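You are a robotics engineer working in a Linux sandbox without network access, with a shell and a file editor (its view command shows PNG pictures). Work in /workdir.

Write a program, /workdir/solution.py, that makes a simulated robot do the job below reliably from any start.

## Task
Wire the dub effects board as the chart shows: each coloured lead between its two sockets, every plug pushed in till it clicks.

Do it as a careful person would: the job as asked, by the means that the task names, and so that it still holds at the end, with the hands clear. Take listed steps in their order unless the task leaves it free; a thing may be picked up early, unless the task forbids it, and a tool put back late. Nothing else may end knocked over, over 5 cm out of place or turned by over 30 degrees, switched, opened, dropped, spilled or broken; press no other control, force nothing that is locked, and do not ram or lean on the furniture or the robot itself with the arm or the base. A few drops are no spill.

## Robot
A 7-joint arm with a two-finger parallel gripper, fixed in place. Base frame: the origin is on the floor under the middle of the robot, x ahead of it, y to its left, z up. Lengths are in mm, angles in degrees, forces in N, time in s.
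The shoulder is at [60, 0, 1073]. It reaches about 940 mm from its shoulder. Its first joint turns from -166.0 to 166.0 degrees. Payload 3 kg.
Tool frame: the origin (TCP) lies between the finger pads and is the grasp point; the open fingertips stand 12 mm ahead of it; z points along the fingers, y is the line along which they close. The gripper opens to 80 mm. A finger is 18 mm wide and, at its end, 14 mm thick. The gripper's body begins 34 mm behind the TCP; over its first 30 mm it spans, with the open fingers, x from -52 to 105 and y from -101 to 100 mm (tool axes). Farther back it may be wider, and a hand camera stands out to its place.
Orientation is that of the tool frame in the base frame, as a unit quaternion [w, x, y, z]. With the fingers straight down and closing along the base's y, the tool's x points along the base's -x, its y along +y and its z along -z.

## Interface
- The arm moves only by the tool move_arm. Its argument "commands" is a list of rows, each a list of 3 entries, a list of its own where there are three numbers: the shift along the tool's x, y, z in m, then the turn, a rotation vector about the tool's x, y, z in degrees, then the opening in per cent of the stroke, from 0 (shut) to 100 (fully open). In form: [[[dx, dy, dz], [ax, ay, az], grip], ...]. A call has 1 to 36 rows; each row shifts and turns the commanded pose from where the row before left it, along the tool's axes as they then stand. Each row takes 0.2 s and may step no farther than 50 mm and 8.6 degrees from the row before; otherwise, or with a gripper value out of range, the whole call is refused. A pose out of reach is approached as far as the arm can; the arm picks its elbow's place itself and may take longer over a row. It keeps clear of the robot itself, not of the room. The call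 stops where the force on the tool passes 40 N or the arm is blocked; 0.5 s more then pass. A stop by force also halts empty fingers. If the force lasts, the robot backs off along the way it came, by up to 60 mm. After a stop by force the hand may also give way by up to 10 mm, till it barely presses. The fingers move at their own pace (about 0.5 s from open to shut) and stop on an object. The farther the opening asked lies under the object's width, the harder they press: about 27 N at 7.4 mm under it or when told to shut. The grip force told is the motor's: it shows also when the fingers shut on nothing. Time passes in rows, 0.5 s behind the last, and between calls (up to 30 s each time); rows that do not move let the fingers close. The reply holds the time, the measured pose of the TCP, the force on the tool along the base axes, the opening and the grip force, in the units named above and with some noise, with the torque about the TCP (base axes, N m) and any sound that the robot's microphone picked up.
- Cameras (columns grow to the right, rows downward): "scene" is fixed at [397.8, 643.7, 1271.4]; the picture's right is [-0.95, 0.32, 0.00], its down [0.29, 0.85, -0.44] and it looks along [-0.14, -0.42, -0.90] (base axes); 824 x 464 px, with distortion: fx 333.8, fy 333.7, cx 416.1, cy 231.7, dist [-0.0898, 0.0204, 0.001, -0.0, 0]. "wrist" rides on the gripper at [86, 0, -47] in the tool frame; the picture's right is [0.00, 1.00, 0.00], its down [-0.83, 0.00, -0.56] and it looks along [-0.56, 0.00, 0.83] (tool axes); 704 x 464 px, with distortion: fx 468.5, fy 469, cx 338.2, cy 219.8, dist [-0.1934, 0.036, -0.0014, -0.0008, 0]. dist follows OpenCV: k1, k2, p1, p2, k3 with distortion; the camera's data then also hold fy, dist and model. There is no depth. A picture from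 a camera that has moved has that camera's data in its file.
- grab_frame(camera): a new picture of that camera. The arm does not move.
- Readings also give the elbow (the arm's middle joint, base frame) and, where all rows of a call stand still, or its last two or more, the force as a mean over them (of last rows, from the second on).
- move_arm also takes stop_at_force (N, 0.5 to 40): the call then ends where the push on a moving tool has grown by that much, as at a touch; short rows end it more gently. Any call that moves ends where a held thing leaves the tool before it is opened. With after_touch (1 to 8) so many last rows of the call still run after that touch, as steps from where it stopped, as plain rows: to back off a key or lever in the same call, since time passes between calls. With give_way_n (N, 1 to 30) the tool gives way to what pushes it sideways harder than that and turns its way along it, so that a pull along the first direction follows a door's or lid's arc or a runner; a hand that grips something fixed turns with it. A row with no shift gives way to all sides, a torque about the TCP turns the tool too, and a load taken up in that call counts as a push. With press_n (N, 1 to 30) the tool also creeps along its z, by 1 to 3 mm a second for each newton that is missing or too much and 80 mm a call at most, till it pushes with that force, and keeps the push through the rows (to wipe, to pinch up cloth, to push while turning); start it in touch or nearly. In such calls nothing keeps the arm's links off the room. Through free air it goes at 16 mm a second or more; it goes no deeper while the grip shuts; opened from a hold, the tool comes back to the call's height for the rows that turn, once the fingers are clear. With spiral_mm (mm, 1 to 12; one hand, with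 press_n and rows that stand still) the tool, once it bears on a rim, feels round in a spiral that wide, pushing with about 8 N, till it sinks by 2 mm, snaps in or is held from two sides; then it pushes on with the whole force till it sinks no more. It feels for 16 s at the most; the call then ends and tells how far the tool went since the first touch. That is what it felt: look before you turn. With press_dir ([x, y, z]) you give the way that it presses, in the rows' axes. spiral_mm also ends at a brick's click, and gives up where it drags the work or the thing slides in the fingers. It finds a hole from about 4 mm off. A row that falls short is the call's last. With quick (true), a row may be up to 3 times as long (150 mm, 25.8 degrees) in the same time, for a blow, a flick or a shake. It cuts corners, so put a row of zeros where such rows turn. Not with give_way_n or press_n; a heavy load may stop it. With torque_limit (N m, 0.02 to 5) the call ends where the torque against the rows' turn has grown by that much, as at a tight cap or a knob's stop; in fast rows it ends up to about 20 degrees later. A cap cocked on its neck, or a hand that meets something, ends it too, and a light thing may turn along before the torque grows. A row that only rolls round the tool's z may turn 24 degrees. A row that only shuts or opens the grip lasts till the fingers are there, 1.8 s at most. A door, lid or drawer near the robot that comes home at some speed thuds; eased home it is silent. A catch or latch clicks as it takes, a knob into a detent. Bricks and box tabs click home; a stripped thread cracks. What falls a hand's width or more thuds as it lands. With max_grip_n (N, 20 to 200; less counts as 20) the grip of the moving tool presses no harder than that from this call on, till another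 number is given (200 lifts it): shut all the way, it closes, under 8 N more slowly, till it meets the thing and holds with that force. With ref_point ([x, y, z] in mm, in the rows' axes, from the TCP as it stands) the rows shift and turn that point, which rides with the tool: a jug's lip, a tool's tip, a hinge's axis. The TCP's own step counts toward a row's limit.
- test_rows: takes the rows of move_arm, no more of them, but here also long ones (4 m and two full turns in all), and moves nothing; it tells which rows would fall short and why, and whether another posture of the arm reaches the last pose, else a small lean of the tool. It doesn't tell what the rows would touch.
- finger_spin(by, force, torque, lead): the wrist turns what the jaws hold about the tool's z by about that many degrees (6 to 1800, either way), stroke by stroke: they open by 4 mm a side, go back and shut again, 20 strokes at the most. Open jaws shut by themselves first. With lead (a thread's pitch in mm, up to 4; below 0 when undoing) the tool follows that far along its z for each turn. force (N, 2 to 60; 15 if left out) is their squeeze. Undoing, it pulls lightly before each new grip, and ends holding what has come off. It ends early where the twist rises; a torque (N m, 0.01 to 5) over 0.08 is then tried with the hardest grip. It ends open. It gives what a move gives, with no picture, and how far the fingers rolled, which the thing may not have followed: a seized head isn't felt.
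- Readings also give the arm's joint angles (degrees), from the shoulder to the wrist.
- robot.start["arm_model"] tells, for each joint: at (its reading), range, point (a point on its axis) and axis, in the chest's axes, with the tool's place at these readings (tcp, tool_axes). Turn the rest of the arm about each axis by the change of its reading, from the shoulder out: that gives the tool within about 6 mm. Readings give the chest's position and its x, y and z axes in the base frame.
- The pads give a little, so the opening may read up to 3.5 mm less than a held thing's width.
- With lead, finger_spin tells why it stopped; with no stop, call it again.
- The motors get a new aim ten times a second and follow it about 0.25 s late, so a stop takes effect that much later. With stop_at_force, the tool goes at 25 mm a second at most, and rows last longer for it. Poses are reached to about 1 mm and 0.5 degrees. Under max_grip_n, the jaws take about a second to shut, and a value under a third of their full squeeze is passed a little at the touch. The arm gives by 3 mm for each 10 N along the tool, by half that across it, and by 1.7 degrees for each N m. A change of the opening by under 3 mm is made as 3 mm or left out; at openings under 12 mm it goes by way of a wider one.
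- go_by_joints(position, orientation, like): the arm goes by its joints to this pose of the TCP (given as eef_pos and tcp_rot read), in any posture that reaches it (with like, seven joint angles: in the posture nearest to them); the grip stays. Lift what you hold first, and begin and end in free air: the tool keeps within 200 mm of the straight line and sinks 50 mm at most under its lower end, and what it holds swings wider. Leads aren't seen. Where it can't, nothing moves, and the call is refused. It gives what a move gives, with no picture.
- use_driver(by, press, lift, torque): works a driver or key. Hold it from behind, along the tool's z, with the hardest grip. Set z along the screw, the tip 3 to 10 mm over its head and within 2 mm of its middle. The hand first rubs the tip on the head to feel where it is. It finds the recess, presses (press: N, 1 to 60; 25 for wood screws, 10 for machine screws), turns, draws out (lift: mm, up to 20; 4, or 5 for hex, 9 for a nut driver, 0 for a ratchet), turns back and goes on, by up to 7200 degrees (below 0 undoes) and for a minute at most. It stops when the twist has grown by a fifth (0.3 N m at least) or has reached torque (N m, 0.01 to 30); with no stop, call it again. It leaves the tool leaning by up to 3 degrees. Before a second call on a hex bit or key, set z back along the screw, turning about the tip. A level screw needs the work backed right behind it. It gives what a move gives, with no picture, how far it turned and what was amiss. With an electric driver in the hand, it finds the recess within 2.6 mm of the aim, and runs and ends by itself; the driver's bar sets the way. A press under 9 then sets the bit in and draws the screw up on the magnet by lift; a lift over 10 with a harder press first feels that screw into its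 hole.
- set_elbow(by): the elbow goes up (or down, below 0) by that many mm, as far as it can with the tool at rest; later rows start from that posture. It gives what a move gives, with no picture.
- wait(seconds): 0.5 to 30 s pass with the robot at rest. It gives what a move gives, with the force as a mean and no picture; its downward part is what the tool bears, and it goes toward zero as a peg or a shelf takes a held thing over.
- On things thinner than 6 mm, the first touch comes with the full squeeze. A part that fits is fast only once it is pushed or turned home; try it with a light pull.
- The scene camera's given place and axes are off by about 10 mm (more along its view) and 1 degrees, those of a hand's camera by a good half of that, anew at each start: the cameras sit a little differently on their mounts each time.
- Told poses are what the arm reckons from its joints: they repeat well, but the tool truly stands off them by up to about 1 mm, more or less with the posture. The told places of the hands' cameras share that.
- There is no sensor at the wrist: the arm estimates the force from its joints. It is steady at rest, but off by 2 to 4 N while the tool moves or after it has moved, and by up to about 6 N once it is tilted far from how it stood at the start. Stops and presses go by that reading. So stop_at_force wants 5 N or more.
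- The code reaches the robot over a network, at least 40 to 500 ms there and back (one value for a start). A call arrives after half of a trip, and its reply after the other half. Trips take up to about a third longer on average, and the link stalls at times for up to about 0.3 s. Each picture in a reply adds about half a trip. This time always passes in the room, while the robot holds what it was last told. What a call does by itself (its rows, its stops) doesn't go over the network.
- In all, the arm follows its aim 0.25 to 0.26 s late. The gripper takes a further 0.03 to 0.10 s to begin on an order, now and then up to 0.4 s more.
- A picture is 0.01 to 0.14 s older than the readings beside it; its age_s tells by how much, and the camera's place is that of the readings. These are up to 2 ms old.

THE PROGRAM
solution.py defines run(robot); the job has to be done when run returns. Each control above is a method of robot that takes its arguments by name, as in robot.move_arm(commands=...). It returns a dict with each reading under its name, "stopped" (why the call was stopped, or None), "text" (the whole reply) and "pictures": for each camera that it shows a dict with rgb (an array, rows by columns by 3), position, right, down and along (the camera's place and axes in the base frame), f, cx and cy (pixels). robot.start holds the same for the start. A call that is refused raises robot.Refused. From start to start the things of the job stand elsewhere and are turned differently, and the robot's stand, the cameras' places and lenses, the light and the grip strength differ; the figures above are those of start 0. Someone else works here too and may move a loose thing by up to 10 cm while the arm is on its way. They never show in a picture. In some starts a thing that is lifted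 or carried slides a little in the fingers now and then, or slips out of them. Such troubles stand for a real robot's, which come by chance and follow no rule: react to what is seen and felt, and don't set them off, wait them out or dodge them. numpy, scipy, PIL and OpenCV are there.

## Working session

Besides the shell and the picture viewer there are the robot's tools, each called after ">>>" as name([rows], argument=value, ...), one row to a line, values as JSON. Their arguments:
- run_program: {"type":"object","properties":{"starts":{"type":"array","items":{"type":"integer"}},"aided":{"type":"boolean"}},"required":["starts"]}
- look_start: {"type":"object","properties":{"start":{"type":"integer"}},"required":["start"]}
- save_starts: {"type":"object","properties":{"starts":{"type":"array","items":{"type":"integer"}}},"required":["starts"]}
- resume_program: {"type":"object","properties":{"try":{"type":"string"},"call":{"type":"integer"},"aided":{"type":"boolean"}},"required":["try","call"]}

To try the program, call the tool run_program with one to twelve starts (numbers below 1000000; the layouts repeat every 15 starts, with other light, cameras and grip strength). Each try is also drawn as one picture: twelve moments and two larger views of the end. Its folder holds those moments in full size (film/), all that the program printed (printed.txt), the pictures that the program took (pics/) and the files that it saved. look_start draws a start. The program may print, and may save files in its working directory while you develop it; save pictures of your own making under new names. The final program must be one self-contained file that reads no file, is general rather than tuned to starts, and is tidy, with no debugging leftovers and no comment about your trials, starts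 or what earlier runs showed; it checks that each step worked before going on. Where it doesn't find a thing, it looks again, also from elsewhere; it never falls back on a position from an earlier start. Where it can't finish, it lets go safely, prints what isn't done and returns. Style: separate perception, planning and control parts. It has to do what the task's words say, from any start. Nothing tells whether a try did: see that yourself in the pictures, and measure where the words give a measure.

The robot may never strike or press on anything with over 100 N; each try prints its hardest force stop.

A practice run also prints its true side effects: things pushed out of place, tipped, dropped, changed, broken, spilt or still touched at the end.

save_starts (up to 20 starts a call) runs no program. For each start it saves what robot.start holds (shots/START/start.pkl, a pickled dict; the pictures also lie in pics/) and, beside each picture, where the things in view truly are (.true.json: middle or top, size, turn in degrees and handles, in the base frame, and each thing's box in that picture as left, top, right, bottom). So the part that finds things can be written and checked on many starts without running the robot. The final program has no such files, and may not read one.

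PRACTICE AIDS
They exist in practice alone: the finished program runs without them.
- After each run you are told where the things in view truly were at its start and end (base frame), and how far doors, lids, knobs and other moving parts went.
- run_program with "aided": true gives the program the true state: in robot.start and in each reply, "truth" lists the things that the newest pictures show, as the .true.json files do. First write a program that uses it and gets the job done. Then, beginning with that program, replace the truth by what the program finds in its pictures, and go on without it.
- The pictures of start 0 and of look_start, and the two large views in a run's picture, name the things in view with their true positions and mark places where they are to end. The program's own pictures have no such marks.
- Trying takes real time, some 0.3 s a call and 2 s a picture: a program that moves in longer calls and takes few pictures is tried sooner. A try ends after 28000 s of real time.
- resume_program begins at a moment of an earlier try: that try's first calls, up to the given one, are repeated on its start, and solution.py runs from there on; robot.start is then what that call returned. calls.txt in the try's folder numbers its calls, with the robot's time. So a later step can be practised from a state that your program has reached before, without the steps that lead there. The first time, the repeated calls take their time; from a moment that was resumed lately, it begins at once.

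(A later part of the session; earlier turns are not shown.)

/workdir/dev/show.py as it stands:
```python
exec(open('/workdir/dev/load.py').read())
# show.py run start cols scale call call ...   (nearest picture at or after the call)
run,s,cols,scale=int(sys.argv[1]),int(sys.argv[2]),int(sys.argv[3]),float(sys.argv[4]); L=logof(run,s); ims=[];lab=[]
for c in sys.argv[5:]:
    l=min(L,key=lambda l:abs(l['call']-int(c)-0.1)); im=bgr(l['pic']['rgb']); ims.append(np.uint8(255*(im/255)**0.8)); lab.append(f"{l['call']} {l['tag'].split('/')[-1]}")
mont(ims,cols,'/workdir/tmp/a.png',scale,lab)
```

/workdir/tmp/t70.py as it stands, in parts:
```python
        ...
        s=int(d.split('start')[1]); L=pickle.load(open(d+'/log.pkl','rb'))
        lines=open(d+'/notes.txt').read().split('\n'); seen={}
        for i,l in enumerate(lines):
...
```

>>> run_program(starts=[412,413,414,415,416,417,418,419,420,421,422,423])

```text
start 412: the program ran to its end; ended at 1097 s after 624 calls; force stops 0; side effects: none; picture: runs/033_start412/film.png
truly, at the start (base frame, mm): green patch lead middle [208.0, 739.0, 735.0]; green plug middle [100.0, 694.0, 737.0], turned -57.0 degrees; green plug middle [121.0, 659.0, 738.0], turned -55.0 degrees; white patch lead middle [194.0, 692.0, 733.0]; white plug middle [126.0, 595.0, 737.0], turned -26.0 degrees; white plug middle [163.0, 580.0, 737.0], turned -24.0 degrees; red patch lead middle [315.0, 620.0, 733.0]; red plug middle [233.0, 537.0, 737.0], turned -34.0 degrees; red plug middle [266.0, 514.0, 737.0], turned -34.0 degrees; blue patch lead middle [654.0, 246.0, 733.0]; blue plug middle [546.0, 200.0, 737.0], turned -57.0 degrees; blue plug middle [568.0, 167.0, 737.0], turned -57.0 degrees; yellow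 patch lead middle [830.0, 191.0, 733.0]; yellow plug middle [720.0, 150.0, 737.0], turned -60.0 degrees; yellow plug middle [740.0, 115.0, 737.0], turned -60.0 degrees
truly, at the end (base frame, mm): green patch lead middle [420.0, 432.0, 828.0]; green plug middle [486.0, 351.0, 779.0], turned 3.0 degrees; green plug middle [457.0, 494.0, 779.0], turned 61.0 degrees; white patch lead middle [612.0, 328.0, 823.0]; white plug middle [576.0, 374.0, 779.0], turned 120.0 degrees; white plug middle [551.0, 286.0, 779.0], turned -120.0 degrees; red patch lead middle [404.0, 493.0, 810.0]; red plug middle [356.0, 481.0, 779.0], turned 59.0 degrees; red plug middle [393.0, 444.0, 779.0], turned 179.0 degrees; blue patch lead middle [576.0, 356.0, 803.0]; blue plug middle [536.0, 415.0, 779.0], turned 89.0 degrees; blue plug middle [523.0, 314.0, 779.0], turned -120.0 degrees; yellow patch lead middle [374.0, 498.0, 853.0]; yellow plug middle [421.0, 416.0, 779.0], turned 0.0 degrees; yellow plug middle [417.0, 533.0, 779.0], turned 30.0 degrees
red lead: the fingers don't hold just a plug's barrel; going on from there
All five leads are wired.

start 413: the program ran to its end; ended at 1313 s after 644 calls; force stops 0; side effects: none; picture: runs/033_start413/film.png
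truly, at the start (base frame, mm): green patch lead middle [304.0, 772.0, 733.0]; green plug middle [203.0, 714.0, 737.0], turned -50.0 degrees; green plug middle [228.0, 683.0, 737.0], turned -50.0 degrees; white patch lead middle [354.0, 668.0, 734.0]; white plug middle [253.0, 610.0, 737.0], turned -49.0 degrees; white plug middle [278.0, 576.0, 738.0], turned -50.0 degrees; red patch lead middle [345.0, 618.0, 735.0]; red plug middle [297.0, 510.0, 737.0], turned -14.0 degrees; red plug middle [338.0, 501.0, 737.0], turned -12.0 degrees; blue patch lead middle [739.0, 279.0, 738.0]; blue plug middle [679.0, 180.0, 737.0], turned -22.0 degrees; blue plug middle [716.0, 165.0, 737.0], turned -22.0 degrees; yellow patch lead middle [761.0, 138.0, 733.0]; yellow plug middle [711.0, 32.0, 737.0], turned -15.0 degrees; yellow plug middle [750.0, 21.0, 737.0], turned -15.0 degrees
truly, at the end (base frame, mm): green patch lead middle [576.0, 358.0, 844.0]; green plug middle [528.0, 423.0, 779.0], turned 31.0 degrees; green plug middle [557.0, 280.0, 779.0], turned -179.0 degrees; white patch lead middle [681.0, 238.0, 834.0]; white plug middle [646.0, 304.0, 779.0], turned 179.0 degrees; white plug middle [622.0, 215.0, 779.0], turned -149.0 degrees; red patch lead middle [414.0, 434.0, 831.0]; red plug middle [464.0, 373.0, 779.0], turned 32.0 degrees; red plug middle [427.0, 410.0, 779.0], turned 29.0 degrees; blue patch lead middle [644.0, 282.0, 807.0]; blue plug middle [607.0, 344.0, 779.0], turned 178.0 degrees; blue plug middle [594.0, 243.0, 779.0], turned -150.0 degrees; yellow patch lead middle [444.0, 421.0, 859.0]; yellow plug middle [492.0, 345.0, 779.0], turned -29.0 degrees; yellow plug middle [488.0, 462.0, 779.0], turned 28.0 degrees
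red lead: the plug doesn't stay upright; going on from there
yellow lead: the fingers don't hold just a plug's barrel; going on from there
All five leads are wired.

start 414: the program ran to its end; ended at 1139 s after 593 calls; force stops 0; side effects: none; picture: runs/033_start414/film.png
truly, at the start (base frame, mm): green patch lead middle [115.0, 764.0, 733.0]; green plug middle [18.0, 698.0, 737.0], turned -46.0 degrees; green plug middle [46.0, 670.0, 737.0], turned -46.0 degrees; white patch lead middle [120.0, 682.0, 733.0]; white plug middle [44.0, 593.0, 737.0], turned -31.0 degrees; white plug middle [78.0, 572.0, 737.0], turned -31.0 degrees; red patch lead middle [201.0, 540.0, 733.0]; red plug middle [101.0, 479.0, 737.0], turned -51.0 degrees; red plug middle [127.0, 448.0, 737.0], turned -51.0 degrees; blue patch lead middle [517.0, 234.0, 733.0]; blue plug middle [423.0, 164.0, 737.0], turned -44.0 degrees; blue plug middle [452.0, 136.0, 737.0], turned -44.0 degrees; yellow patch lead middle [662.0, 215.0, 733.0]; yellow plug middle [588.0, 125.0, 737.0], turned -30.0 degrees; yellow plug middle [623.0, 105.0, 737.0], turned -30.0 degrees; patch chart middle [620.0, 648.0, 863.0], turned -40.0 degrees
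truly, at the end (base frame, mm): green patch lead middle [401.0, 391.0, 842.0]; green plug middle [351.0, 458.0, 779.0], turned 45.0 degrees; green plug middle [380.0, 316.0, 779.0], turned 136.0 degrees; white patch lead middle [508.0, 284.0, 821.0]; white plug middle [470.0, 339.0, 779.0], turned 120.0 degrees; white plug middle [446.0, 251.0, 779.0], turned -119.0 degrees; red patch lead middle [219.0, 406.0, 819.0]; red plug middle [250.0, 446.0, 779.0], turned 31.0 degrees; red plug middle [287.0, 409.0, 779.0], turned 89.0 degrees; blue patch lead middle [468.0, 322.0, 799.0]; blue plug middle [430.0, 379.0, 779.0], turned 119.0 degrees; blue plug middle [417.0, 279.0, 779.0], turned -119.0 degrees; yellow patch lead middle [335.0, 445.0, 868.0]; yellow plug middle [311.0, 498.0, 779.0], turned 30.0 degrees; yellow plug middle [315.0, 381.0, 779.0], turned 150.0 degrees
red lead: the plug sits badly in the fingers; going on from there
All five leads are wired.

start 415: the program ran to its end; ended at 2401 s after 1150 calls; force stops 0; side effects: fx white lead a on the floor; fx white lead b on the floor; picture: runs/033_start415/film.png
truly, at the start (base frame, mm): green patch lead middle [172.0, 778.0, 733.0]; green plug middle [62.0, 737.0, 737.0], turned -60.0 degrees; green plug middle [82.0, 703.0, 737.0], turned -59.0 degrees; white patch lead middle [310.0, 739.0, 736.0]; white plug middle [192.0, 744.0, 737.0], turned -83.0 degrees; white plug middle [199.0, 702.0, 737.0], turned -82.0 degrees; red patch lead middle [313.0, 767.0, 739.0]; red plug middle [246.0, 678.0, 737.0], turned 139.0 degrees; red plug middle [276.0, 657.0, 737.0], turned 164.0 degrees; blue patch lead middle [748.0, 383.0, 733.0]; blue plug middle [643.0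, 331.0, 737.0], turned -54.0 degrees; blue plug middle [666.0, 299.0, 737.0], turned -54.0 degrees; yellow patch lead middle [707.0, 251.0, 733.0]; yellow plug middle [618.0, 175.0, 737.0], turned -40.0 degrees; yellow plug middle [649.0, 149.0, 737.0], turned -40.0 degrees
truly, at the end (base frame, mm): green patch lead middle [420.0, 502.0, 827.0]; green plug middle [486.0, 421.0, 779.0], turned 1.0 degrees; green plug middle [457.0, 564.0, 779.0], turned 31.0 degrees; white patch lead middle [75.0, 495.0, 17.0]; white plug middle [155.0, 397.0, 8.0], turned 74.0 degrees; red patch lead middle [410.0, 571.0, 812.0]; red plug middle [393.0, 515.0, 779.0], turned -59.0 degrees; red plug middle [356.0, 552.0, 779.0], turned -121.0 degrees; blue patch lead middle [574.0, 429.0, 817.0]; blue plug middle [523.0, 385.0, 779.0], turned -119.0 degrees; blue plug middle [536.0, 485.0, 779.0], turned -63.0 degrees; yellow patch lead middle [373.0, 561.0, 862.0]; yellow plug middle [421.0, 487.0, 779.0], turned 0.0 degrees; yellow plug middle [417.0, 604.0, 779.0], turned 29.0 degrees; patch chart middle [698.0, 709.0, 863.0], turned -36.0 degrees
red lead: the fingers don't hold just a plug's barrel; going on from there
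white lead: no plug of the lead can be grasped; going on from there
white lead: no plug of the lead can be grasped; going on from there
white lead: the arm didn't get there; going on from there
white lead: no plug of the lead can be grasped; going on from there
white lead: no plug of the lead can be grasped; going on from there
white lead: no plug of the lead can be grasped; going on from there
white lead: no plug of the lead can be grasped; going on from there
white lead: no plug of the lead can be grasped; going on from there
white lead: no plug of the lead can be grasped; going on from there
white lead: no plug of the lead can be grasped; going on from there
white lead: no plug of the lead can be grasped; going on from there
white lead: no plug of the lead can be grasped; going on from there
white lead: no plug of the lead can be grasped; going on from there
white lead: no plug of the lead can be grasped; going on from there
white lead: no plug of the lead can be grasped; going on from there
white lead: no plug of the lead can be grasped; going on from there
CAPPED

start 416: the program ran to its end; ended at 1175 s after 630 calls; force stops 0; side effects: none; picture: runs/033_start416/film.png
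truly, at the start (base frame, mm): green patch lead middle [78.0, 729.0, 733.0]; green plug middle [31.0, 622.0, 737.0], turned -14.0 degrees; green plug middle [70.0, 612.0, 737.0], turned -14.0 degrees; white patch lead middle [200.0, 641.0, 733.0]; white plug middle [103.0, 574.0, 737.0], turned -46.0 degrees; white plug middle [131.0, 546.0, 737.0], turned -46.0 degrees; red patch lead middle [337.0, 616.0, 733.0]; red plug middle [259.0, 577.0, 737.0], turned -80.0 degrees; red plug middle [263.0, 537.0, 737.0], turned -79.0 degrees; blue patch lead middle [624.0, 253.0, 733.0]; blue plug middle [533.0, 178.0, 737.0], turned -40.0 degrees; blue plug middle [564.0, 152.0, 737.0], turned -40.0 degrees; yellow patch lead middle [652.0, 149.0, 733.0]; yellow plug middle [597.0, 45.0, 737.0], turned -18.0 degrees; yellow plug middle [635.0, 33.0, 737.0], turned -18.0 degrees
truly, at the end (base frame, mm): green patch lead middle [390.0, 383.0, 823.0]; green plug middle [451.0, 316.0, 779.0], turned 2.0 degrees; green plug middle [421.0, 458.0, 779.0], turned 61.0 degrees; white patch lead middle [580.0, 284.0, 823.0]; white plug middle [540.0, 339.0, 779.0], turned 89.0 degrees; white plug middle [516.0, 251.0, 779.0], turned -149.0 degrees; red patch lead middle [308.0, 386.0, 821.0]; red plug middle [321.0, 446.0, 779.0], turned 61.0 degrees; red plug middle [358.0, 409.0, 779.0], turned 89.0 degrees; blue patch lead middle [534.0, 328.0, 802.0]; blue plug middle [500.0, 379.0, 779.0], turned 89.0 degrees; blue plug middle [488.0, 279.0, 779.0], turned -148.0 degrees; yellow patch lead middle [335.0, 454.0, 859.0]; yellow plug middle [386.0, 381.0, 779.0], turned 1.0 degrees; yellow plug middle [382.0, 498.0, 779.0], turned 59.0 degrees; patch chart middle [578.0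, 662.0, 863.0], turned -26.0 degrees
white lead: the fingers don't hold just a plug's barrel; going on from there
yellow lead: the fingers don't hold just a plug's barrel; going on from there
yellow lead: the fingers don't hold just a plug's barrel; going on from there
All five leads are wired.

start 417: the program ran to its end; ended at 1085 s after 615 calls; force stops 0; side effects: none; picture: runs/033_start417/film.png
truly, at the start (base frame, mm): green patch lead middle [214.0, 741.0, 733.0]; green plug middle [111.0, 684.0, 737.0], turned -51.0 degrees; green plug middle [136.0, 653.0, 737.0], turned -51.0 degrees; white patch lead middle [299.0, 740.0, 733.0]; white plug middle [207.0, 667.0, 737.0], turned -42.0 degrees; white plug middle [237.0, 640.0, 737.0], turned -42.0 degrees; red patch lead middle [327.0, 606.0, 733.0]; red plug middle [222.0, 555.0, 737.0], turned -54.0 degrees; red plug middle [245.0, 523.0, 737.0], turned -54.0 degrees; blue patch lead middle [750.0, 291.0, 733.0]; blue plug middle [636.0, 265.0, 737.0], turned -67.0 degrees; blue plug middle [651.0, 228.0, 737.0], turned -67.0 degrees; yellow patch lead middle [840.0, 214.0, 733.0]; yellow plug middle [724.0, 194.0, 737.0], turned -71.0 degrees; yellow plug middle [737.0, 157.0, 737.0], turned -71.0 degrees
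truly, at the end (base frame, mm): green patch lead middle [454.0, 468.0, 829.0]; green plug middle [522.0, 386.0, 779.0], turned 1.0 degrees; green plug middle [492.0, 529.0, 779.0], turned 60.0 degrees; white patch lead middle [644.0, 361.0, 795.0]; white plug middle [611.0, 410.0, 779.0], turned 150.0 degrees; white plug middle [587.0, 321.0, 779.0], turned -118.0 degrees; red patch lead middle [442.0, 533.0, 819.0]; red plug middle [392.0, 516.0, 779.0], turned 60.0 degrees; red plug middle [429.0, 479.0, 779.0], turned 180.0 degrees; blue patch lead middle [607.0, 406.0, 801.0]; blue plug middle [558.0, 349.0, 779.0], turned -115.0 degrees; blue plug middle [571.0, 450.0, 779.0], turned -91.0 degrees; yellow patch lead middle [406.0, 524.0, 858.0]; yellow plug middle [457.0, 451.0, 779.0], turned 1.0 degrees; yellow plug middle [453.0, 569.0, 779.0], turned 59.0 degrees; patch chart middle [749.0, 620.0, 863.0], turned -55.0 degrees
All five leads are wired.

start 418: the program ran to its end; ended at 1290 s after 647 calls; force stops 1, the hardest at 40 N; side effects: none; picture: runs/033_start418/film.png
truly, at the start (base frame, mm): green patch lead middle [89.0, 712.0, 733.0]; green plug middle [17.0, 620.0, 737.0], turned -28.0 degrees; green plug middle [52.0, 601.0, 737.0], turned -28.0 degrees; white patch lead middle [200.0, 636.0, 733.0]; white plug middle [108.0, 562.0, 737.0], turned -41.0 degrees; white plug middle [138.0, 536.0, 737.0], turned -41.0 degrees; red patch lead middle [256.0, 550.0, 733.0]; red plug middle [168.0, 474.0, 737.0], turned -40.0 degrees; red plug middle [198.0, 448.0, 737.0], turned -40.0 degrees; blue patch lead middle [610.0, 255.0, 733.0]; blue plug middle [528.0, 169.0, 737.0], turned -27.0 degrees; blue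 plug middle [564.0, 151.0, 737.0], turned -27.0 degrees; yellow patch lead middle [743.0, 177.0, 733.0]; yellow plug middle [631.0, 141.0, 737.0], turned -62.0 degrees; yellow plug middle [650.0, 105.0, 737.0], turned -62.0 degrees; patch chart middle [588.0, 619.0, 863.0], turned -43.0 degrees
truly, at the end (base frame, mm): green patch lead middle [387.0, 399.0, 827.0]; green plug middle [451.0, 315.0, 779.0], turned 1.0 degrees; green plug middle [422.0, 458.0, 779.0], turned 30.0 degrees; white patch lead middle [577.0, 287.0, 821.0]; white plug middle [540.0, 339.0, 779.0], turned 89.0 degrees; white plug middle [516.0, 251.0, 779.0], turned -119.0 degrees; red patch lead middle [372.0, 459.0, 809.0]; red plug middle [321.0, 445.0, 779.0], turned 29.0 degrees; red plug middle [358.0, 409.0, 779.0], turned -151.0 degrees; blue patch lead middle [535.0, 318.0, 800.0]; blue plug middle [500.0, 379.0, 779.0], turned 179.0 degrees; blue plug middle [488.0, 279.0, 779.0], turned -150.0 degrees; yellow patch lead middle [337.0, 440.0, 836.0]; yellow plug middle [382.0, 498.0, 779.0], turned 69.0 degrees; yellow plug middle [386.0, 381.0, 779.0], turned -30.0 degrees; patch chart middle [588.0, 619.0, 863.0], turned -43.0 degrees
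blue lead: the fingers don't hold just a plug's barrel; going on from there
All five leads are wired.

start 419: the program ran to its end; ended at 1322 s after 656 calls; force stops 0; side effects: none; picture: runs/033_start419/film.png
truly, at the start (base frame, mm): green patch lead middle [245.0, 705.0, 733.0]; green plug middle [173.0, 613.0, 737.0], turned -28.0 degrees; green plug middle [208.0, 594.0, 737.0], turned -28.0 degrees; white patch lead middle [331.0, 604.0, 733.0]; white plug middle [232.0, 541.0, 737.0], turned -47.0 degrees; white plug middle [259.0, 511.0, 737.0], turned -47.0 degrees; red patch lead middle [421.0, 598.0, 733.0]; red plug middle [328.0, 526.0, 737.0], turned -42.0 degrees; red plug middle [358.0, 499.0, 737.0], turned -42.0 degrees; blue patch lead middle [696.0, 204.0, 733.0]; blue plug middle [604.0, 128.0, 737.0], turned -35.0 degrees; blue plug middle [636.0, 106.0, 737.0], turned -35.0 degrees; yellow patch lead middle [766.0, 111.0, 733.0]; yellow plug middle [700.0, 14.0, 737.0], turned -24.0 degrees; yellow plug middle [737.0, -3.0, 737.0], turned -24.0 degrees; patch chart middle [762.0, 549.0, 863.0], turned -54.0 degrees
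truly, at the end (base frame, mm): green patch lead middle [495.0, 367.0, 827.0]; green plug middle [527.0, 423.0, 779.0], turned 30.0 degrees; green plug middle [557.0, 280.0, 779.0], turned 109.0 degrees; white patch lead middle [664.0, 257.0, 799.0]; white plug middle [646.0, 304.0, 779.0], turned 88.0 degrees; white plug middle [622.0, 215.0, 779.0], turned -119.0 degrees; red patch lead middle [397.0, 424.0, 814.0]; red plug middle [464.0, 373.0, 779.0], turned 2.0 degrees; red plug middle [427.0, 410.0, 779.0], turned 60.0 degrees; blue patch lead middle [643.0, 288.0, 807.0]; blue plug middle [607.0, 344.0, 779.0], turned -180.0 degrees; blue plug middle [594.0, 243.0, 779.0], turned -119.0 degrees; yellow patch lead middle [435.0, 420.0, 842.0]; yellow plug middle [492.0, 345.0, 779.0], turned -30.0 degrees; yellow plug middle [488.0, 463.0, 779.0], turned 179.0 degrees; patch chart middle [762.0, 549.0, 863.0], turned -54.0 degrees
blue lead: the fingers don't hold just a plug's barrel; going on from there
yellow lead: the plug sits badly in the fingers; going on from there
yellow lead: the plug doesn't stay upright; going on from there
All five leads are wired.

start 420: the program ran to its end; ended at 1202 s after 629 calls; force stops 0; side effects: none; picture: runs/033_start420/film.png
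truly, at the start (base frame, mm): green patch lead middle [153.0, 749.0, 733.0]; green plug middle [38.0, 724.0, 737.0], turned -68.0 degrees; green plug middle [53.0, 687.0, 737.0], turned -68.0 degrees; white patch lead middle [246.0, 746.0, 733.0]; white plug middle [143.0, 688.0, 737.0], turned -51.0 degrees; white plug middle [168.0, 657.0, 737.0], turned -51.0 degrees; red patch lead middle [309.0, 645.0, 733.0]; red plug middle [207.0, 616.0, 737.0], turned -80.0 degrees; red plug middle [213.0, 577.0, 737.0], turned -80.0 degrees; blue patch lead middle [596.0, 309.0, 733.0]; blue plug middle [508.0, 231.0, 737.0], turned -37.0 degrees; blue plug middle [539.0, 206.0, 737.0], turned -38.0 degrees; yellow patch lead middle [659.0, 202.0, 733.0]; yellow plug middle [558.0, 143.0, 737.0], turned -50.0 degrees; yellow plug middle [583.0, 112.0, 737.0], turned -50.0 degrees
truly, at the end (base frame, mm): green patch lead middle [392.0, 454.0, 823.0]; green plug middle [451.0, 386.0, 779.0], turned 2.0 degrees; green plug middle [422.0, 529.0, 779.0], turned 62.0 degrees; white patch lead middle [586.0, 354.0, 820.0]; white plug middle [516.0, 321.0, 779.0], turned -118.0 degrees; white plug middle [540.0, 410.0, 779.0], turned -60.0 degrees; red patch lead middle [289.0, 474.0, 838.0]; red plug middle [321.0, 516.0, 779.0], turned 61.0 degrees; red plug middle [357.0, 480.0, 779.0], turned 90.0 degrees; blue patch lead middle [536.0, 390.0, 802.0]; blue plug middle [500.0, 450.0, 779.0], turned 179.0 degrees; blue plug middle [488.0, 349.0, 779.0], turned -120.0 degrees; yellow patch lead middle [399.0, 514.0, 875.0]; yellow plug middle [382.0, 569.0, 779.0], turned 59.0 degrees; yellow plug middle [386.0, 451.0, 779.0], turned 166.0 degrees
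blue lead: the plug sits badly in the fingers; going on from there
white lead: the plug sits badly in the fingers; going on from there
yellow lead: the fingers don't hold just a plug's barrel; going on from there
All five leads are wired.

start 421: the program ran to its end; ended at 1094 s after 620 calls; force stops 0; side effects: none; picture: runs/033_start421/film.png
truly, at the start (base frame, mm): green patch lead middle [182.0, 783.0, 733.0]; green plug middle [135.0, 676.0, 737.0], turned -14.0 degrees; green plug middle [173.0, 666.0, 737.0], turned -14.0 degrees; white patch lead middle [307.0, 697.0, 733.0]; white plug middle [229.0, 610.0, 737.0], turned -32.0 degrees; white plug middle [263.0, 589.0, 737.0], turned -32.0 degrees; red patch lead middle [315.0, 562.0, 733.0]; red plug middle [219.0, 495.0, 737.0], turned -45.0 degrees; red plug middle [247.0, 467.0, 737.0], turned -45.0 degrees; blue patch lead middle [698.0, 253.0, 733.0]; blue plug middle [597.0, 195.0, 737.0], turned -50.0 degrees; blue plug middle [622.0, 164.0, 737.0], turned -50.0 degrees; yellow patch lead middle [830.0, 135.0, 733.0]; yellow plug middle [715.0, 111.0, 737.0], turned -68.0 degrees; yellow plug middle [730.0, 74.0, 737.0], turned -68.0 degrees; patch chart middle [665.0, 554.0, 863.0], turned -42.0 degrees
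truly, at the end (base frame, mm): green patch lead middle [419.0, 362.0, 823.0]; green plug middle [486.0, 280.0, 779.0], turned 1.0 degrees; green plug middle [457.0, 423.0, 779.0], turned 30.0 degrees; white patch lead middle [614.0, 247.0, 838.0]; white plug middle [552.0, 215.0, 779.0], turned -117.0 degrees; white plug middle [576.0, 304.0, 779.0], turned -91.0 degrees; red patch lead middle [404.0, 423.0, 810.0]; red plug middle [356.0, 410.0, 779.0], turned 60.0 degrees; red plug middle [393.0, 373.0, 779.0], turned 149.0 degrees; blue patch lead middle [569.0, 286.0, 798.0]; blue plug middle [536.0, 343.0, 779.0], turned 180.0 degrees; blue plug middle [523.0, 243.0, 779.0], turned -150.0 degrees; yellow patch lead middle [392.0, 421.0, 868.0]; yellow plug middle [417.0, 462.0, 779.0], turned 0.0 degrees; yellow plug middle [421.0, 345.0, 779.0], turned 121.0 degrees; patch chart middle [665.0, 554.0, 863.0], turned -42.0 degrees
red lead: the fingers don't hold just a plug's barrel; going on from there
All five leads are wired.

start 422: the program ran to its end; ended at 1277 s after 600 calls; force stops 0; side effects: none; picture: runs/033_start422/film.png
truly, at the start (base frame, mm): green patch lead middle [262.0, 743.0, 733.0]; green plug middle [145.0, 736.0, 737.0], turned -77.0 degrees; green plug middle [155.0, 697.0, 737.0], turned -77.0 degrees; white patch lead middle [262.0, 575.0, 736.0]; white plug middle [149.0, 547.0, 737.0], turned -67.0 degrees; white plug middle [162.0, 515.0, 737.0], turned -67.0 degrees; red patch lead middle [316.0, 542.0, 736.0]; red plug middle [238.0, 481.0, 737.0], turned -63.0 degrees; red plug middle [257.0, 443.0, 737.0], turned -61.0 degrees; blue patch lead middle [665.0, 143.0, 733.0]; blue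 plug middle [551.0, 117.0, 737.0], turned -67.0 degrees; blue plug middle [567.0, 80.0, 737.0], turned -67.0 degrees; yellow patch lead middle [813.0, 191.0, 733.0]; yellow plug middle [721.0, 119.0, 737.0], turned -42.0 degrees; yellow plug middle [751.0, 92.0, 737.0], turned -42.0 degrees
truly, at the end (base frame, mm): green patch lead middle [431.0, 352.0, 816.0]; green plug middle [486.0, 280.0, 779.0], turned 2.0 degrees; green plug middle [457.0, 423.0, 779.0], turned 61.0 degrees; white patch lead middle [611.0, 249.0, 835.0]; white plug middle [576.0, 304.0, 779.0], turned 89.0 degrees; white plug middle [551.0, 215.0, 779.0], turned 62.0 degrees; red patch lead middle [329.0, 365.0, 825.0]; red plug middle [356.0, 410.0, 779.0], turned 61.0 degrees; red plug middle [393.0, 374.0, 779.0], turned 59.0 degrees; blue patch lead middle [569.0, 288.0, 798.0]; blue plug middle [536.0, 344.0, 779.0], turned 179.0 degrees; blue plug middle [523.0, 243.0, 779.0], turned -150.0 degrees; yellow patch lead middle [369.0, 431.0, 832.0]; yellow plug middle [422.0, 345.0, 779.0], turned -30.0 degrees; yellow plug middle [417.0, 462.0, 779.0], turned 30.0 degrees
All five leads are wired.

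start 423: the program ran to its end; ended at 1001 s after 557 calls; force stops 0; side effects: none; picture: runs/033_start423/film.png
truly, at the start (base frame, mm): green patch lead middle [121.0, 745.0, 733.0]; green plug middle [64.0, 643.0, 737.0], turned -19.0 degrees; green plug middle [102.0, 630.0, 737.0], turned -19.0 degrees; white patch lead middle [242.0, 632.0, 733.0]; white plug middle [146.0, 565.0, 737.0], turned -45.0 degrees; white plug middle [174.0, 537.0, 737.0], turned -45.0 degrees; red patch lead middle [375.0, 609.0, 733.0]; red plug middle [276.0, 546.0, 737.0], turned -47.0 degrees; red plug middle [303.0, 516.0, 737.0], turned -47.0 degrees; blue patch lead middle [716.0, 232.0, 733.0]; blue plug middle [619.0, 165.0, 737.0], turned -45.0 degrees; blue plug middle [647.0, 137.0, 737.0], turned -45.0 degrees; yellow patch lead middle [746.0, 49.0, 733.0]; yellow plug middle [629.0, 36.0, 737.0], turned -74.0 degrees; yellow plug middle [640.0, -2.0, 737.0], turned -74.0 degrees
truly, at the end (base frame, mm): green patch lead middle [496.0, 361.0, 855.0]; green plug middle [457.0, 423.0, 779.0], turned 61.0 degrees; green plug middle [486.0, 280.0, 779.0], turned 179.0 degrees; white patch lead middle [611.0, 251.0, 815.0]; white plug middle [576.0, 304.0, 779.0], turned 120.0 degrees; white plug middle [551.0, 215.0, 779.0], turned -149.0 degrees; red patch lead middle [325.0, 377.0, 812.0]; red plug middle [356.0, 410.0, 779.0], turned 31.0 degrees; red plug middle [393.0, 373.0, 779.0], turned 120.0 degrees; blue patch lead middle [570.0, 288.0, 805.0]; blue plug middle [536.0, 344.0, 779.0], turned 89.0 degrees; blue plug middle [523.0, 243.0, 779.0], turned -148.0 degrees; yellow patch lead middle [370.0, 418.0, 857.0];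 yellow plug middle [421.0, 345.0, 779.0], turned 1.0 degrees; yellow plug middle [417.0, 463.0, 779.0], turned 59.0 degrees
All five leads are wired.
```

```bash
cd /workdir && cut -c1-150 runs/033_start415/notes.txt | sed -n 1,75p; grep -H "push_home .* False\|brush" runs/033_start*/notes.txt | sed 's/runs\///; s/\/notes.txt//' | cut -c1-100
```

```text
[11] find_board [439.65156010217976, 467.8576449320247, 770.2500723589843] -45.16902445843753 [-6.223390489023564, 1.1538970616802227, -5.303999370006
[19] find_leads red(-253,23,-32) yellow(333,-73,-32) green(-455,-70,-32) white(-366,24,-32) blue(281,49,-32)
[23] look_round red (-253,23,-32) ['(-249,18,-32)h-62d1s1.00', '(-285,10,-33)h-86d-2s1.00'] T:
[25] plug_again (-250,18,-32)h-61d-0s1.00 T:
[27] plug_again (-250,17,-32)h-61d-2s0.99 T:
[33] pick open28 slide24 shove0 cost2.0 yaw-61 dz1.2 t60 at(-256,30,14) F(0,0,-1) gap13.7 q(60,51,14,87,-15,44,6)
[36] held_plug sw94 reach53.1 grip(0.1,6.6) tip[53.  -0.6  2.6] sc1.19 n2 
[41] swing_upright t82 at(-205,-35,61) F(1,1,-1) gap13.9 q(58,39,19,100,-35,59,-39)
[44] held_plug sw4 reach55.0 grip(-7.3,6.2) tip[-3.5 -0.1 61.1] sc1.42 n2 
[48] lay_out t102 at(-118,1,139) F(1,1,0) gap13.9 q(38,27,25,110,-15,47,-64)
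[53] held_plug sw5 reach55.3 grip(-7.4,6.3) tip[-3.   0.  61.4] sc1.41 n2 
[58] feed_pin SAMPLER OUT yaw0 t119 at(-110,1,51) F(1,1,3) gap13.9 q(39,36,22,111,-14,35,-66)
[64]    ! move_arm  snap t124 at(-110,0,32) F(0,0,8) gap13.9 q(39,38,21,111,-15,33,-66)
[67] push_home SAMPLER OUT True t127 at(-110,-1,31) F(2,3,6) gap13.9 q(39,38,21,111,-16,32,-66)
[71] height_in_socket SAMPLER OUT 0.5
[76] look_round red (-290,0,345) ['(-265,31,-25)h-156d12s1.00'] T:
[78] plug_again (-266,32,-25)h-156d11s1.00 T:
[80] plug_again (-266,33,-27)h-157d11s1.00 T:
[85] pick open28 slide0 shove0 cost0.8 yaw-157 dz1.0 t167 at(-254,38,18) F(0,0,-1) gap13.9 q(81,51,-11,85,12,45,87)
[88] held_plug sw79 reach52.6 grip(0.4,3.4) tip[52.2 -0.2 13. ] sc1.13 n2 
[92] SETBACK stand_upright/swing_upright the fingers don't hold just a plug's barrel t187 at(-195,-36,43) F(0,0,-1) gap3.8 q(60,39,15,101,-33,55,-39)
[94] recover t196 at(-195,-37,210) F(0,-1,-2) gap23.8 q(58,24,19,100,-26,70,-47)
[95]    ! move_arm  thud t201 at(-215,-105,206) F(-1,-1,-1) gap79.9 q(60,13,14,116,3,57,42)
[98] look_round red (-195,-36,43) ['(-254,-9,-31)h-104d10s0.70'] T:
[100] plug_again (-254,-9,-31)h-104d9s1.00 T:
[102] plug_again (-255,-9,-32)h-99d9s0.99 T:
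[104]    ! move_arm  thud, thud t220 at(-257,-19,-27) F(1,-1,3) gap28.1 q(69,49,6,97,-8,35,43)
[108] pick open28 slide24 shove0 cost2.0 yaw-99 dz1.4 t226 at(-253,4,13) F(2,-1,0) gap13.7 q(67,46,6,94,-7,40,42)
[111] held_plug sw80 reach51.6 grip(0.5,3.0) tip[51.3  0.  12.3] sc1.29 n2 
[116] swing_upright t247 at(-204,-35,56) F(1,-2,-1) gap13.9 q(56,40,21,100,-37,59,-37)
[119] held_plug sw5 reach49.9 grip(-4.3,6.1) tip[-0.2  0.4 55.8] sc1.25 n2 
[125] held_plug sw5 reach50.1 grip(-4.3,6.0) tip[-0.3  0.1 56. ] sc1.32 n2 
[130] feed_pin FILTER IN yaw0 t274 at(-61,0,46) F(-1,3,3) gap13.9 q(32,36,24,113,-16,34,-70)
[136]    ! move_arm  snap t279 at(-63,0,26) F(0,-1,8) gap13.9 q(33,38,23,113,-18,32,-69)
[139] push_home FILTER IN True t282 at(-63,0,26) F(3,6,5) gap13.9 q(33,38,23,113,-18,31,-69)
[143] height_in_socket FILTER IN 1.0
[143] wire red ======== t294 at(-60,-2,211) F(0,0,0) gap24.0 q(25,18,32,112,-6,52,-75)
[148] look_round blue (281,49,-32) ['(241,49,-33)h-100d3s1.00', '(281,42,-32)h-97d-1s1.00'] T:
[150] plug_again (240,48,-33)h-99d3s1.00 T:
[152] plug_again (241,49,-33)h-99d-2s0.94 T:
[157] pick open28 slide0 shove0 cost0.1 yaw-99 dz1.1 t321 at(243,62,13) F(0,-2,0) gap13.7 q(40,47,-12,93,13,41,-14)
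[160] held_plug sw89 reach51.6 grip(-0.0,5.9) tip[51.6 -0.3  7.2] sc1.27 n2 
[165] swing_upright t341 at(204,-35,60) F(0,-1,0) gap13.9 q(47,32,-22,113,41,51,43)
[168] held_plug sw5 reach53.1 grip(-6.5,6.3) tip[-1.7 -0.2 59.1] sc1.48 n2 
[172] lay_out t362 at(117,0,141) F(0,-1,-1) gap13.9 q(64,23,-25,115,14,45,76)
[177] held_plug sw6 reach52.9 grip(-6.6,6.4) tip[-1.4 -0.5 59. ] sc1.36 n2 
[182] feed_pin ECHO IN yaw-180 t378 at(111,1,48) F(0,1,2) gap13.9 q(65,34,-24,116,13,34,79)
[188]    ! move_arm  snap t384 at(111,1,29) F(-3,-1,12) gap13.9 q(64,36,-23,115,14,32,79)
[191] push_home ECHO IN True t386 at(111,0,29) F(4,2,6) gap13.9 q(65,36,-23,115,14,31,79)
[195] height_in_socket ECHO IN 0.0
[200] look_round blue (290,0,345) ['(296,-30,-30)h-36d0s0.99'] T:
[202] plug_again (297,-30,-30)h-39d0s1.00 T:
[204] plug_again (296,-30,-32)h-38d-3s0.97 T:
[209] pick open28 slide0 shove0 cost0.0 yaw-38 dz1.3 t422 at(286,-22,14) F(1,0,-1) gap13.7 q(18,38,6,111,-7,32,-69)
[212] held_plug sw93 reach51.5 grip(0.1,6.6) tip[51.5 -0.3  3.5] sc1.41 n2 
[217] swing_upright t446 at(205,-35,61) F(-1,1,-1) gap13.9 q(43,31,-17,114,38,49,45)
[220] held_plug sw6 reach53.1 grip(-7.3,6.4) tip[-2.  -0.2 59.3] sc1.40 n2 
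[226] held_plug sw6 reach53.0 grip(-7.4,6.5) tip[-1.4 -0.4 59.2] sc1.30 n2 
[231] feed_pin SEND yaw-180 t471 at(47,81,49) F(0,-2,3) gap13.9 q(66,44,-21,95,11,43,87)
[237]    ! move_arm  snap t477 at(48,80,30) F(0,0,9) gap13.9 q(65,46,-20,95,12,42,87)
[240] push_home SEND True t480 at(48,80,29) F(4,3,5) gap13.9 q(66,46,-21,95,14,41,86)
[244] height_in_socket SEND 0.5
[244] wire blue ======== t491 at(48,78,211) F(2,-1,-2) gap24.0 q(69,30,-26,94,7,60,88)
[248] look_round white (-366,24,-32) [] T:
[252] look_round white (-330,0,0) [] T:
[256] look_round white (330,0,0) [] T:
[260] look_round white (0,20,0) ['(34,161,-15)h75d45s0.63', '(-27,170,-25)h72d47s0.62'] T:
[264] look_round white (-520,0,0) [] T:
[268] look_round white (520,0,0) [] T:
[272] look_round white (-400,160,0) [] T:
[276] look_round white (400,160,0) [] T:
[280] look_round white (0,-130,0) [] T:
[287] inspect 4 {} [] 
[287] recover t589 at(-57,-56,221) F(2,0,0) gap79.9 q(56,5,3,126,-12,46,73)
[291] look_round white (-366,24,-32) [] T:
033_start412:[500] push_home CH 1 False t904 at(-106,79,26) F(2,3,9) gap13.9 q(60,38,-5,107,12,34,-8
033_start412:[513] push_home CH 1 False t924 at(-109,79,26) F(2,5,10) gap13.9 q(62,39,-6,106,7,36,-8
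033_start412:[527] brush [-0. 55.  0.] t944 at(-109,135,61) F(-1,1,-2) gap13.9 q(60,43,-6,92,6,45,-8
033_start416:[361] push_home RETURN False t671 at(107,80,27) F(3,3,10) gap14.0 q(71,38,-34,117,30,33
033_start417:[333] push_home RETURN False t597 at(107,79,25) F(6,5,9) gap14.1 q(47,45,-10,95,2,39,84
033_start417:[346] push_home RETURN False t617 at(109,79,26) F(4,3,10) gap14.1 q(42,45,-5,94,5,41,79
033_start417:[360] brush [ 0. 55.  0.] t637 at(110,135,62) F(-2,-2,0) gap14.1 q(41,52,-5,76,5,53,80)
033_start419:[466] push_home SIREN OUT False t926 at(70,-2,28) F(8,3,5) gap14.1 q(12,31,15,123,8,26,
033_start421:[514] push_home CH 1 False t922 at(-107,80,27) F(4,6,9) gap14.1 q(63,32,-11,119,29,31,-
033_start421:[526] push_home CH 1 False t942 at(-109,80,28) F(3,2,8) gap14.1 q(69,33,-16,119,17,30,-
033_start421:[539] brush [ 0. 55.  0.] t960 at(-110,135,62) F(-1,-1,0) gap14.1 q(67,36,-16,106,16,40
033_start422:[541] push_home FILTER OUT False t1168 at(-18,0,29) F(4,4,5) gap13.9 q(17,24,22,137,-13
033_start422:[554] push_home FILTER OUT False t1192 at(-24,0,25) F(4,4,7) gap14.3 q(21,24,20,136,-22
033_start422:[567] brush [-0. 55.  0.] t1214 at(-25,54,62) F(0,1,-1) gap13.9 q(21,25,22,126,-18,31,-
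033_start423:[325] push_home RETURN False t593 at(105,79,27) F(5,3,9) gap14.0 q(42,33,-10,118,-2,28,
```

View /workdir/runs/033_start415/film.png

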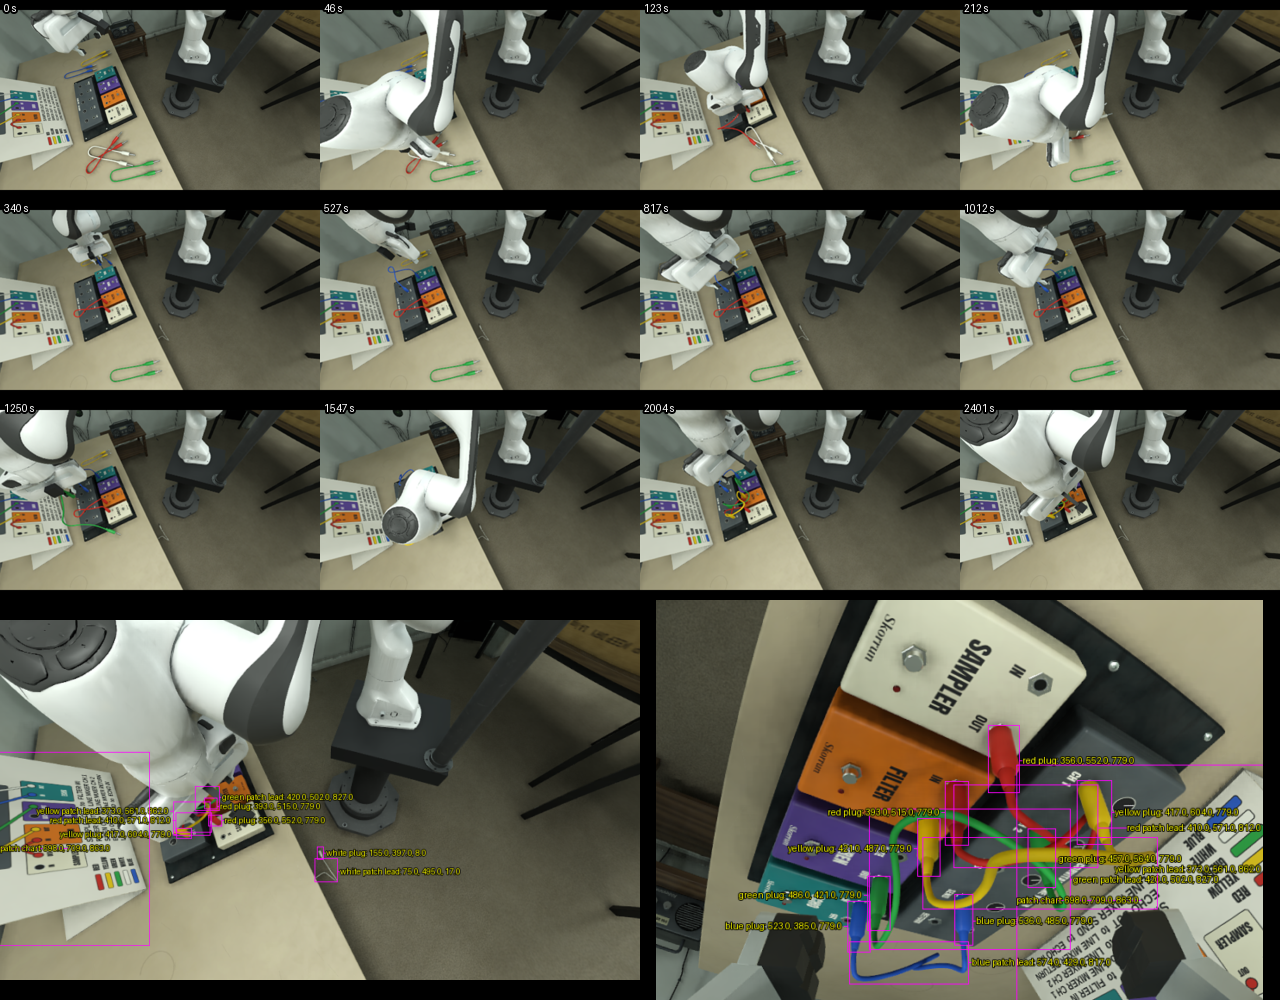

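```bash
cd /workdir && python3 dev/show.py 33 415 4 0.65 21 74 76 78 80 86 88 96 98 100 102 109; sed -n '/^\[85\]/,/^\[97\]/p' runs/033_start415/moves.txt | cut -c1-170 | head -14
```

```text
[85] pick_up/pick move_arm 3 t167 aim[-254.7   37.6  -22.2] at[-254.2   37.6   17.7] F[-0.6  0.1 -1.1] gap13.9 q(81,51,-11,85,12,45,87)  
[87] measure_grip/withdraw move_arm 1 t170 aim[-254.7   37.6   17.8] at[-254.5   38.3   42.6] F[ 0.1 -1.5  0.9] gap13.9 q(82,49,-13,86,13,47,87)  
[89] swing_upright/withdraw move_arm 2 t174 aim[-254.7   37.6   42.8] at[-254.5   38.1   79.6] F[ 1.1 -1.2  0.5] gap13.9 q(82,45,-14,86,12,50,87)  
[90] stand_upright/swing_upright move_arm 25 t180 aim[-254.7   37.6   80. ] at[-231.1  -36.    54.8] F[ 0.6 -0.1  0.4] gap13.9 q(28,44,42,115,-9,23,-67)  
[91] stand_upright/swing_upright move_arm 2 t181 aim[-230.4  -35.8   55. ] at[-230.8  -35.5   24.9] F[1.1 0.4 0.6] gap13.9 q(30,47,39,114,-10,20,-67)  
[92] stand_upright/swing_upright move_arm 27 t187 aim[-230.4  -35.8   25. ] at[-195.1  -35.7   43.4] F[-0.5 -0.1 -1.4] gap3.8 q(60,39,15,101,-33,55,-39)  
[93] wire/recover move_arm 1 t189 aim[-194.4  -35.8   43.6] at[-194.7  -36.1   43.2] F[-0.5 -0.6 -1. ] gap23.8 q(60,39,15,101,-33,55,-39)  
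[94] recover/withdraw move_arm 7 t196 aim[-194.4  -35.8   43.6] at[-194.9  -37.3  209.5] F[ 0.4 -0.8 -1.8] gap23.8 q(58,24,19,100,-26,70,-47)  
[95] wire/look_round move_arm 17 t201 aim[-194.4  -35.8  210. ] at[-215.  -105.3  205.8] F[ 0.1 -1.1 -0.6] gap79.9 q(60,13,14,116,3,57,42) thud 
[97] wire/look_round move_arm 13 t204 aim[-213.6 -104.7  206.5] at[-137.6  -77.9  206.3] F[ 0.1  0.2 -1.1] gap79.9 q(54,12,14,117,-8,58,-27)  
```

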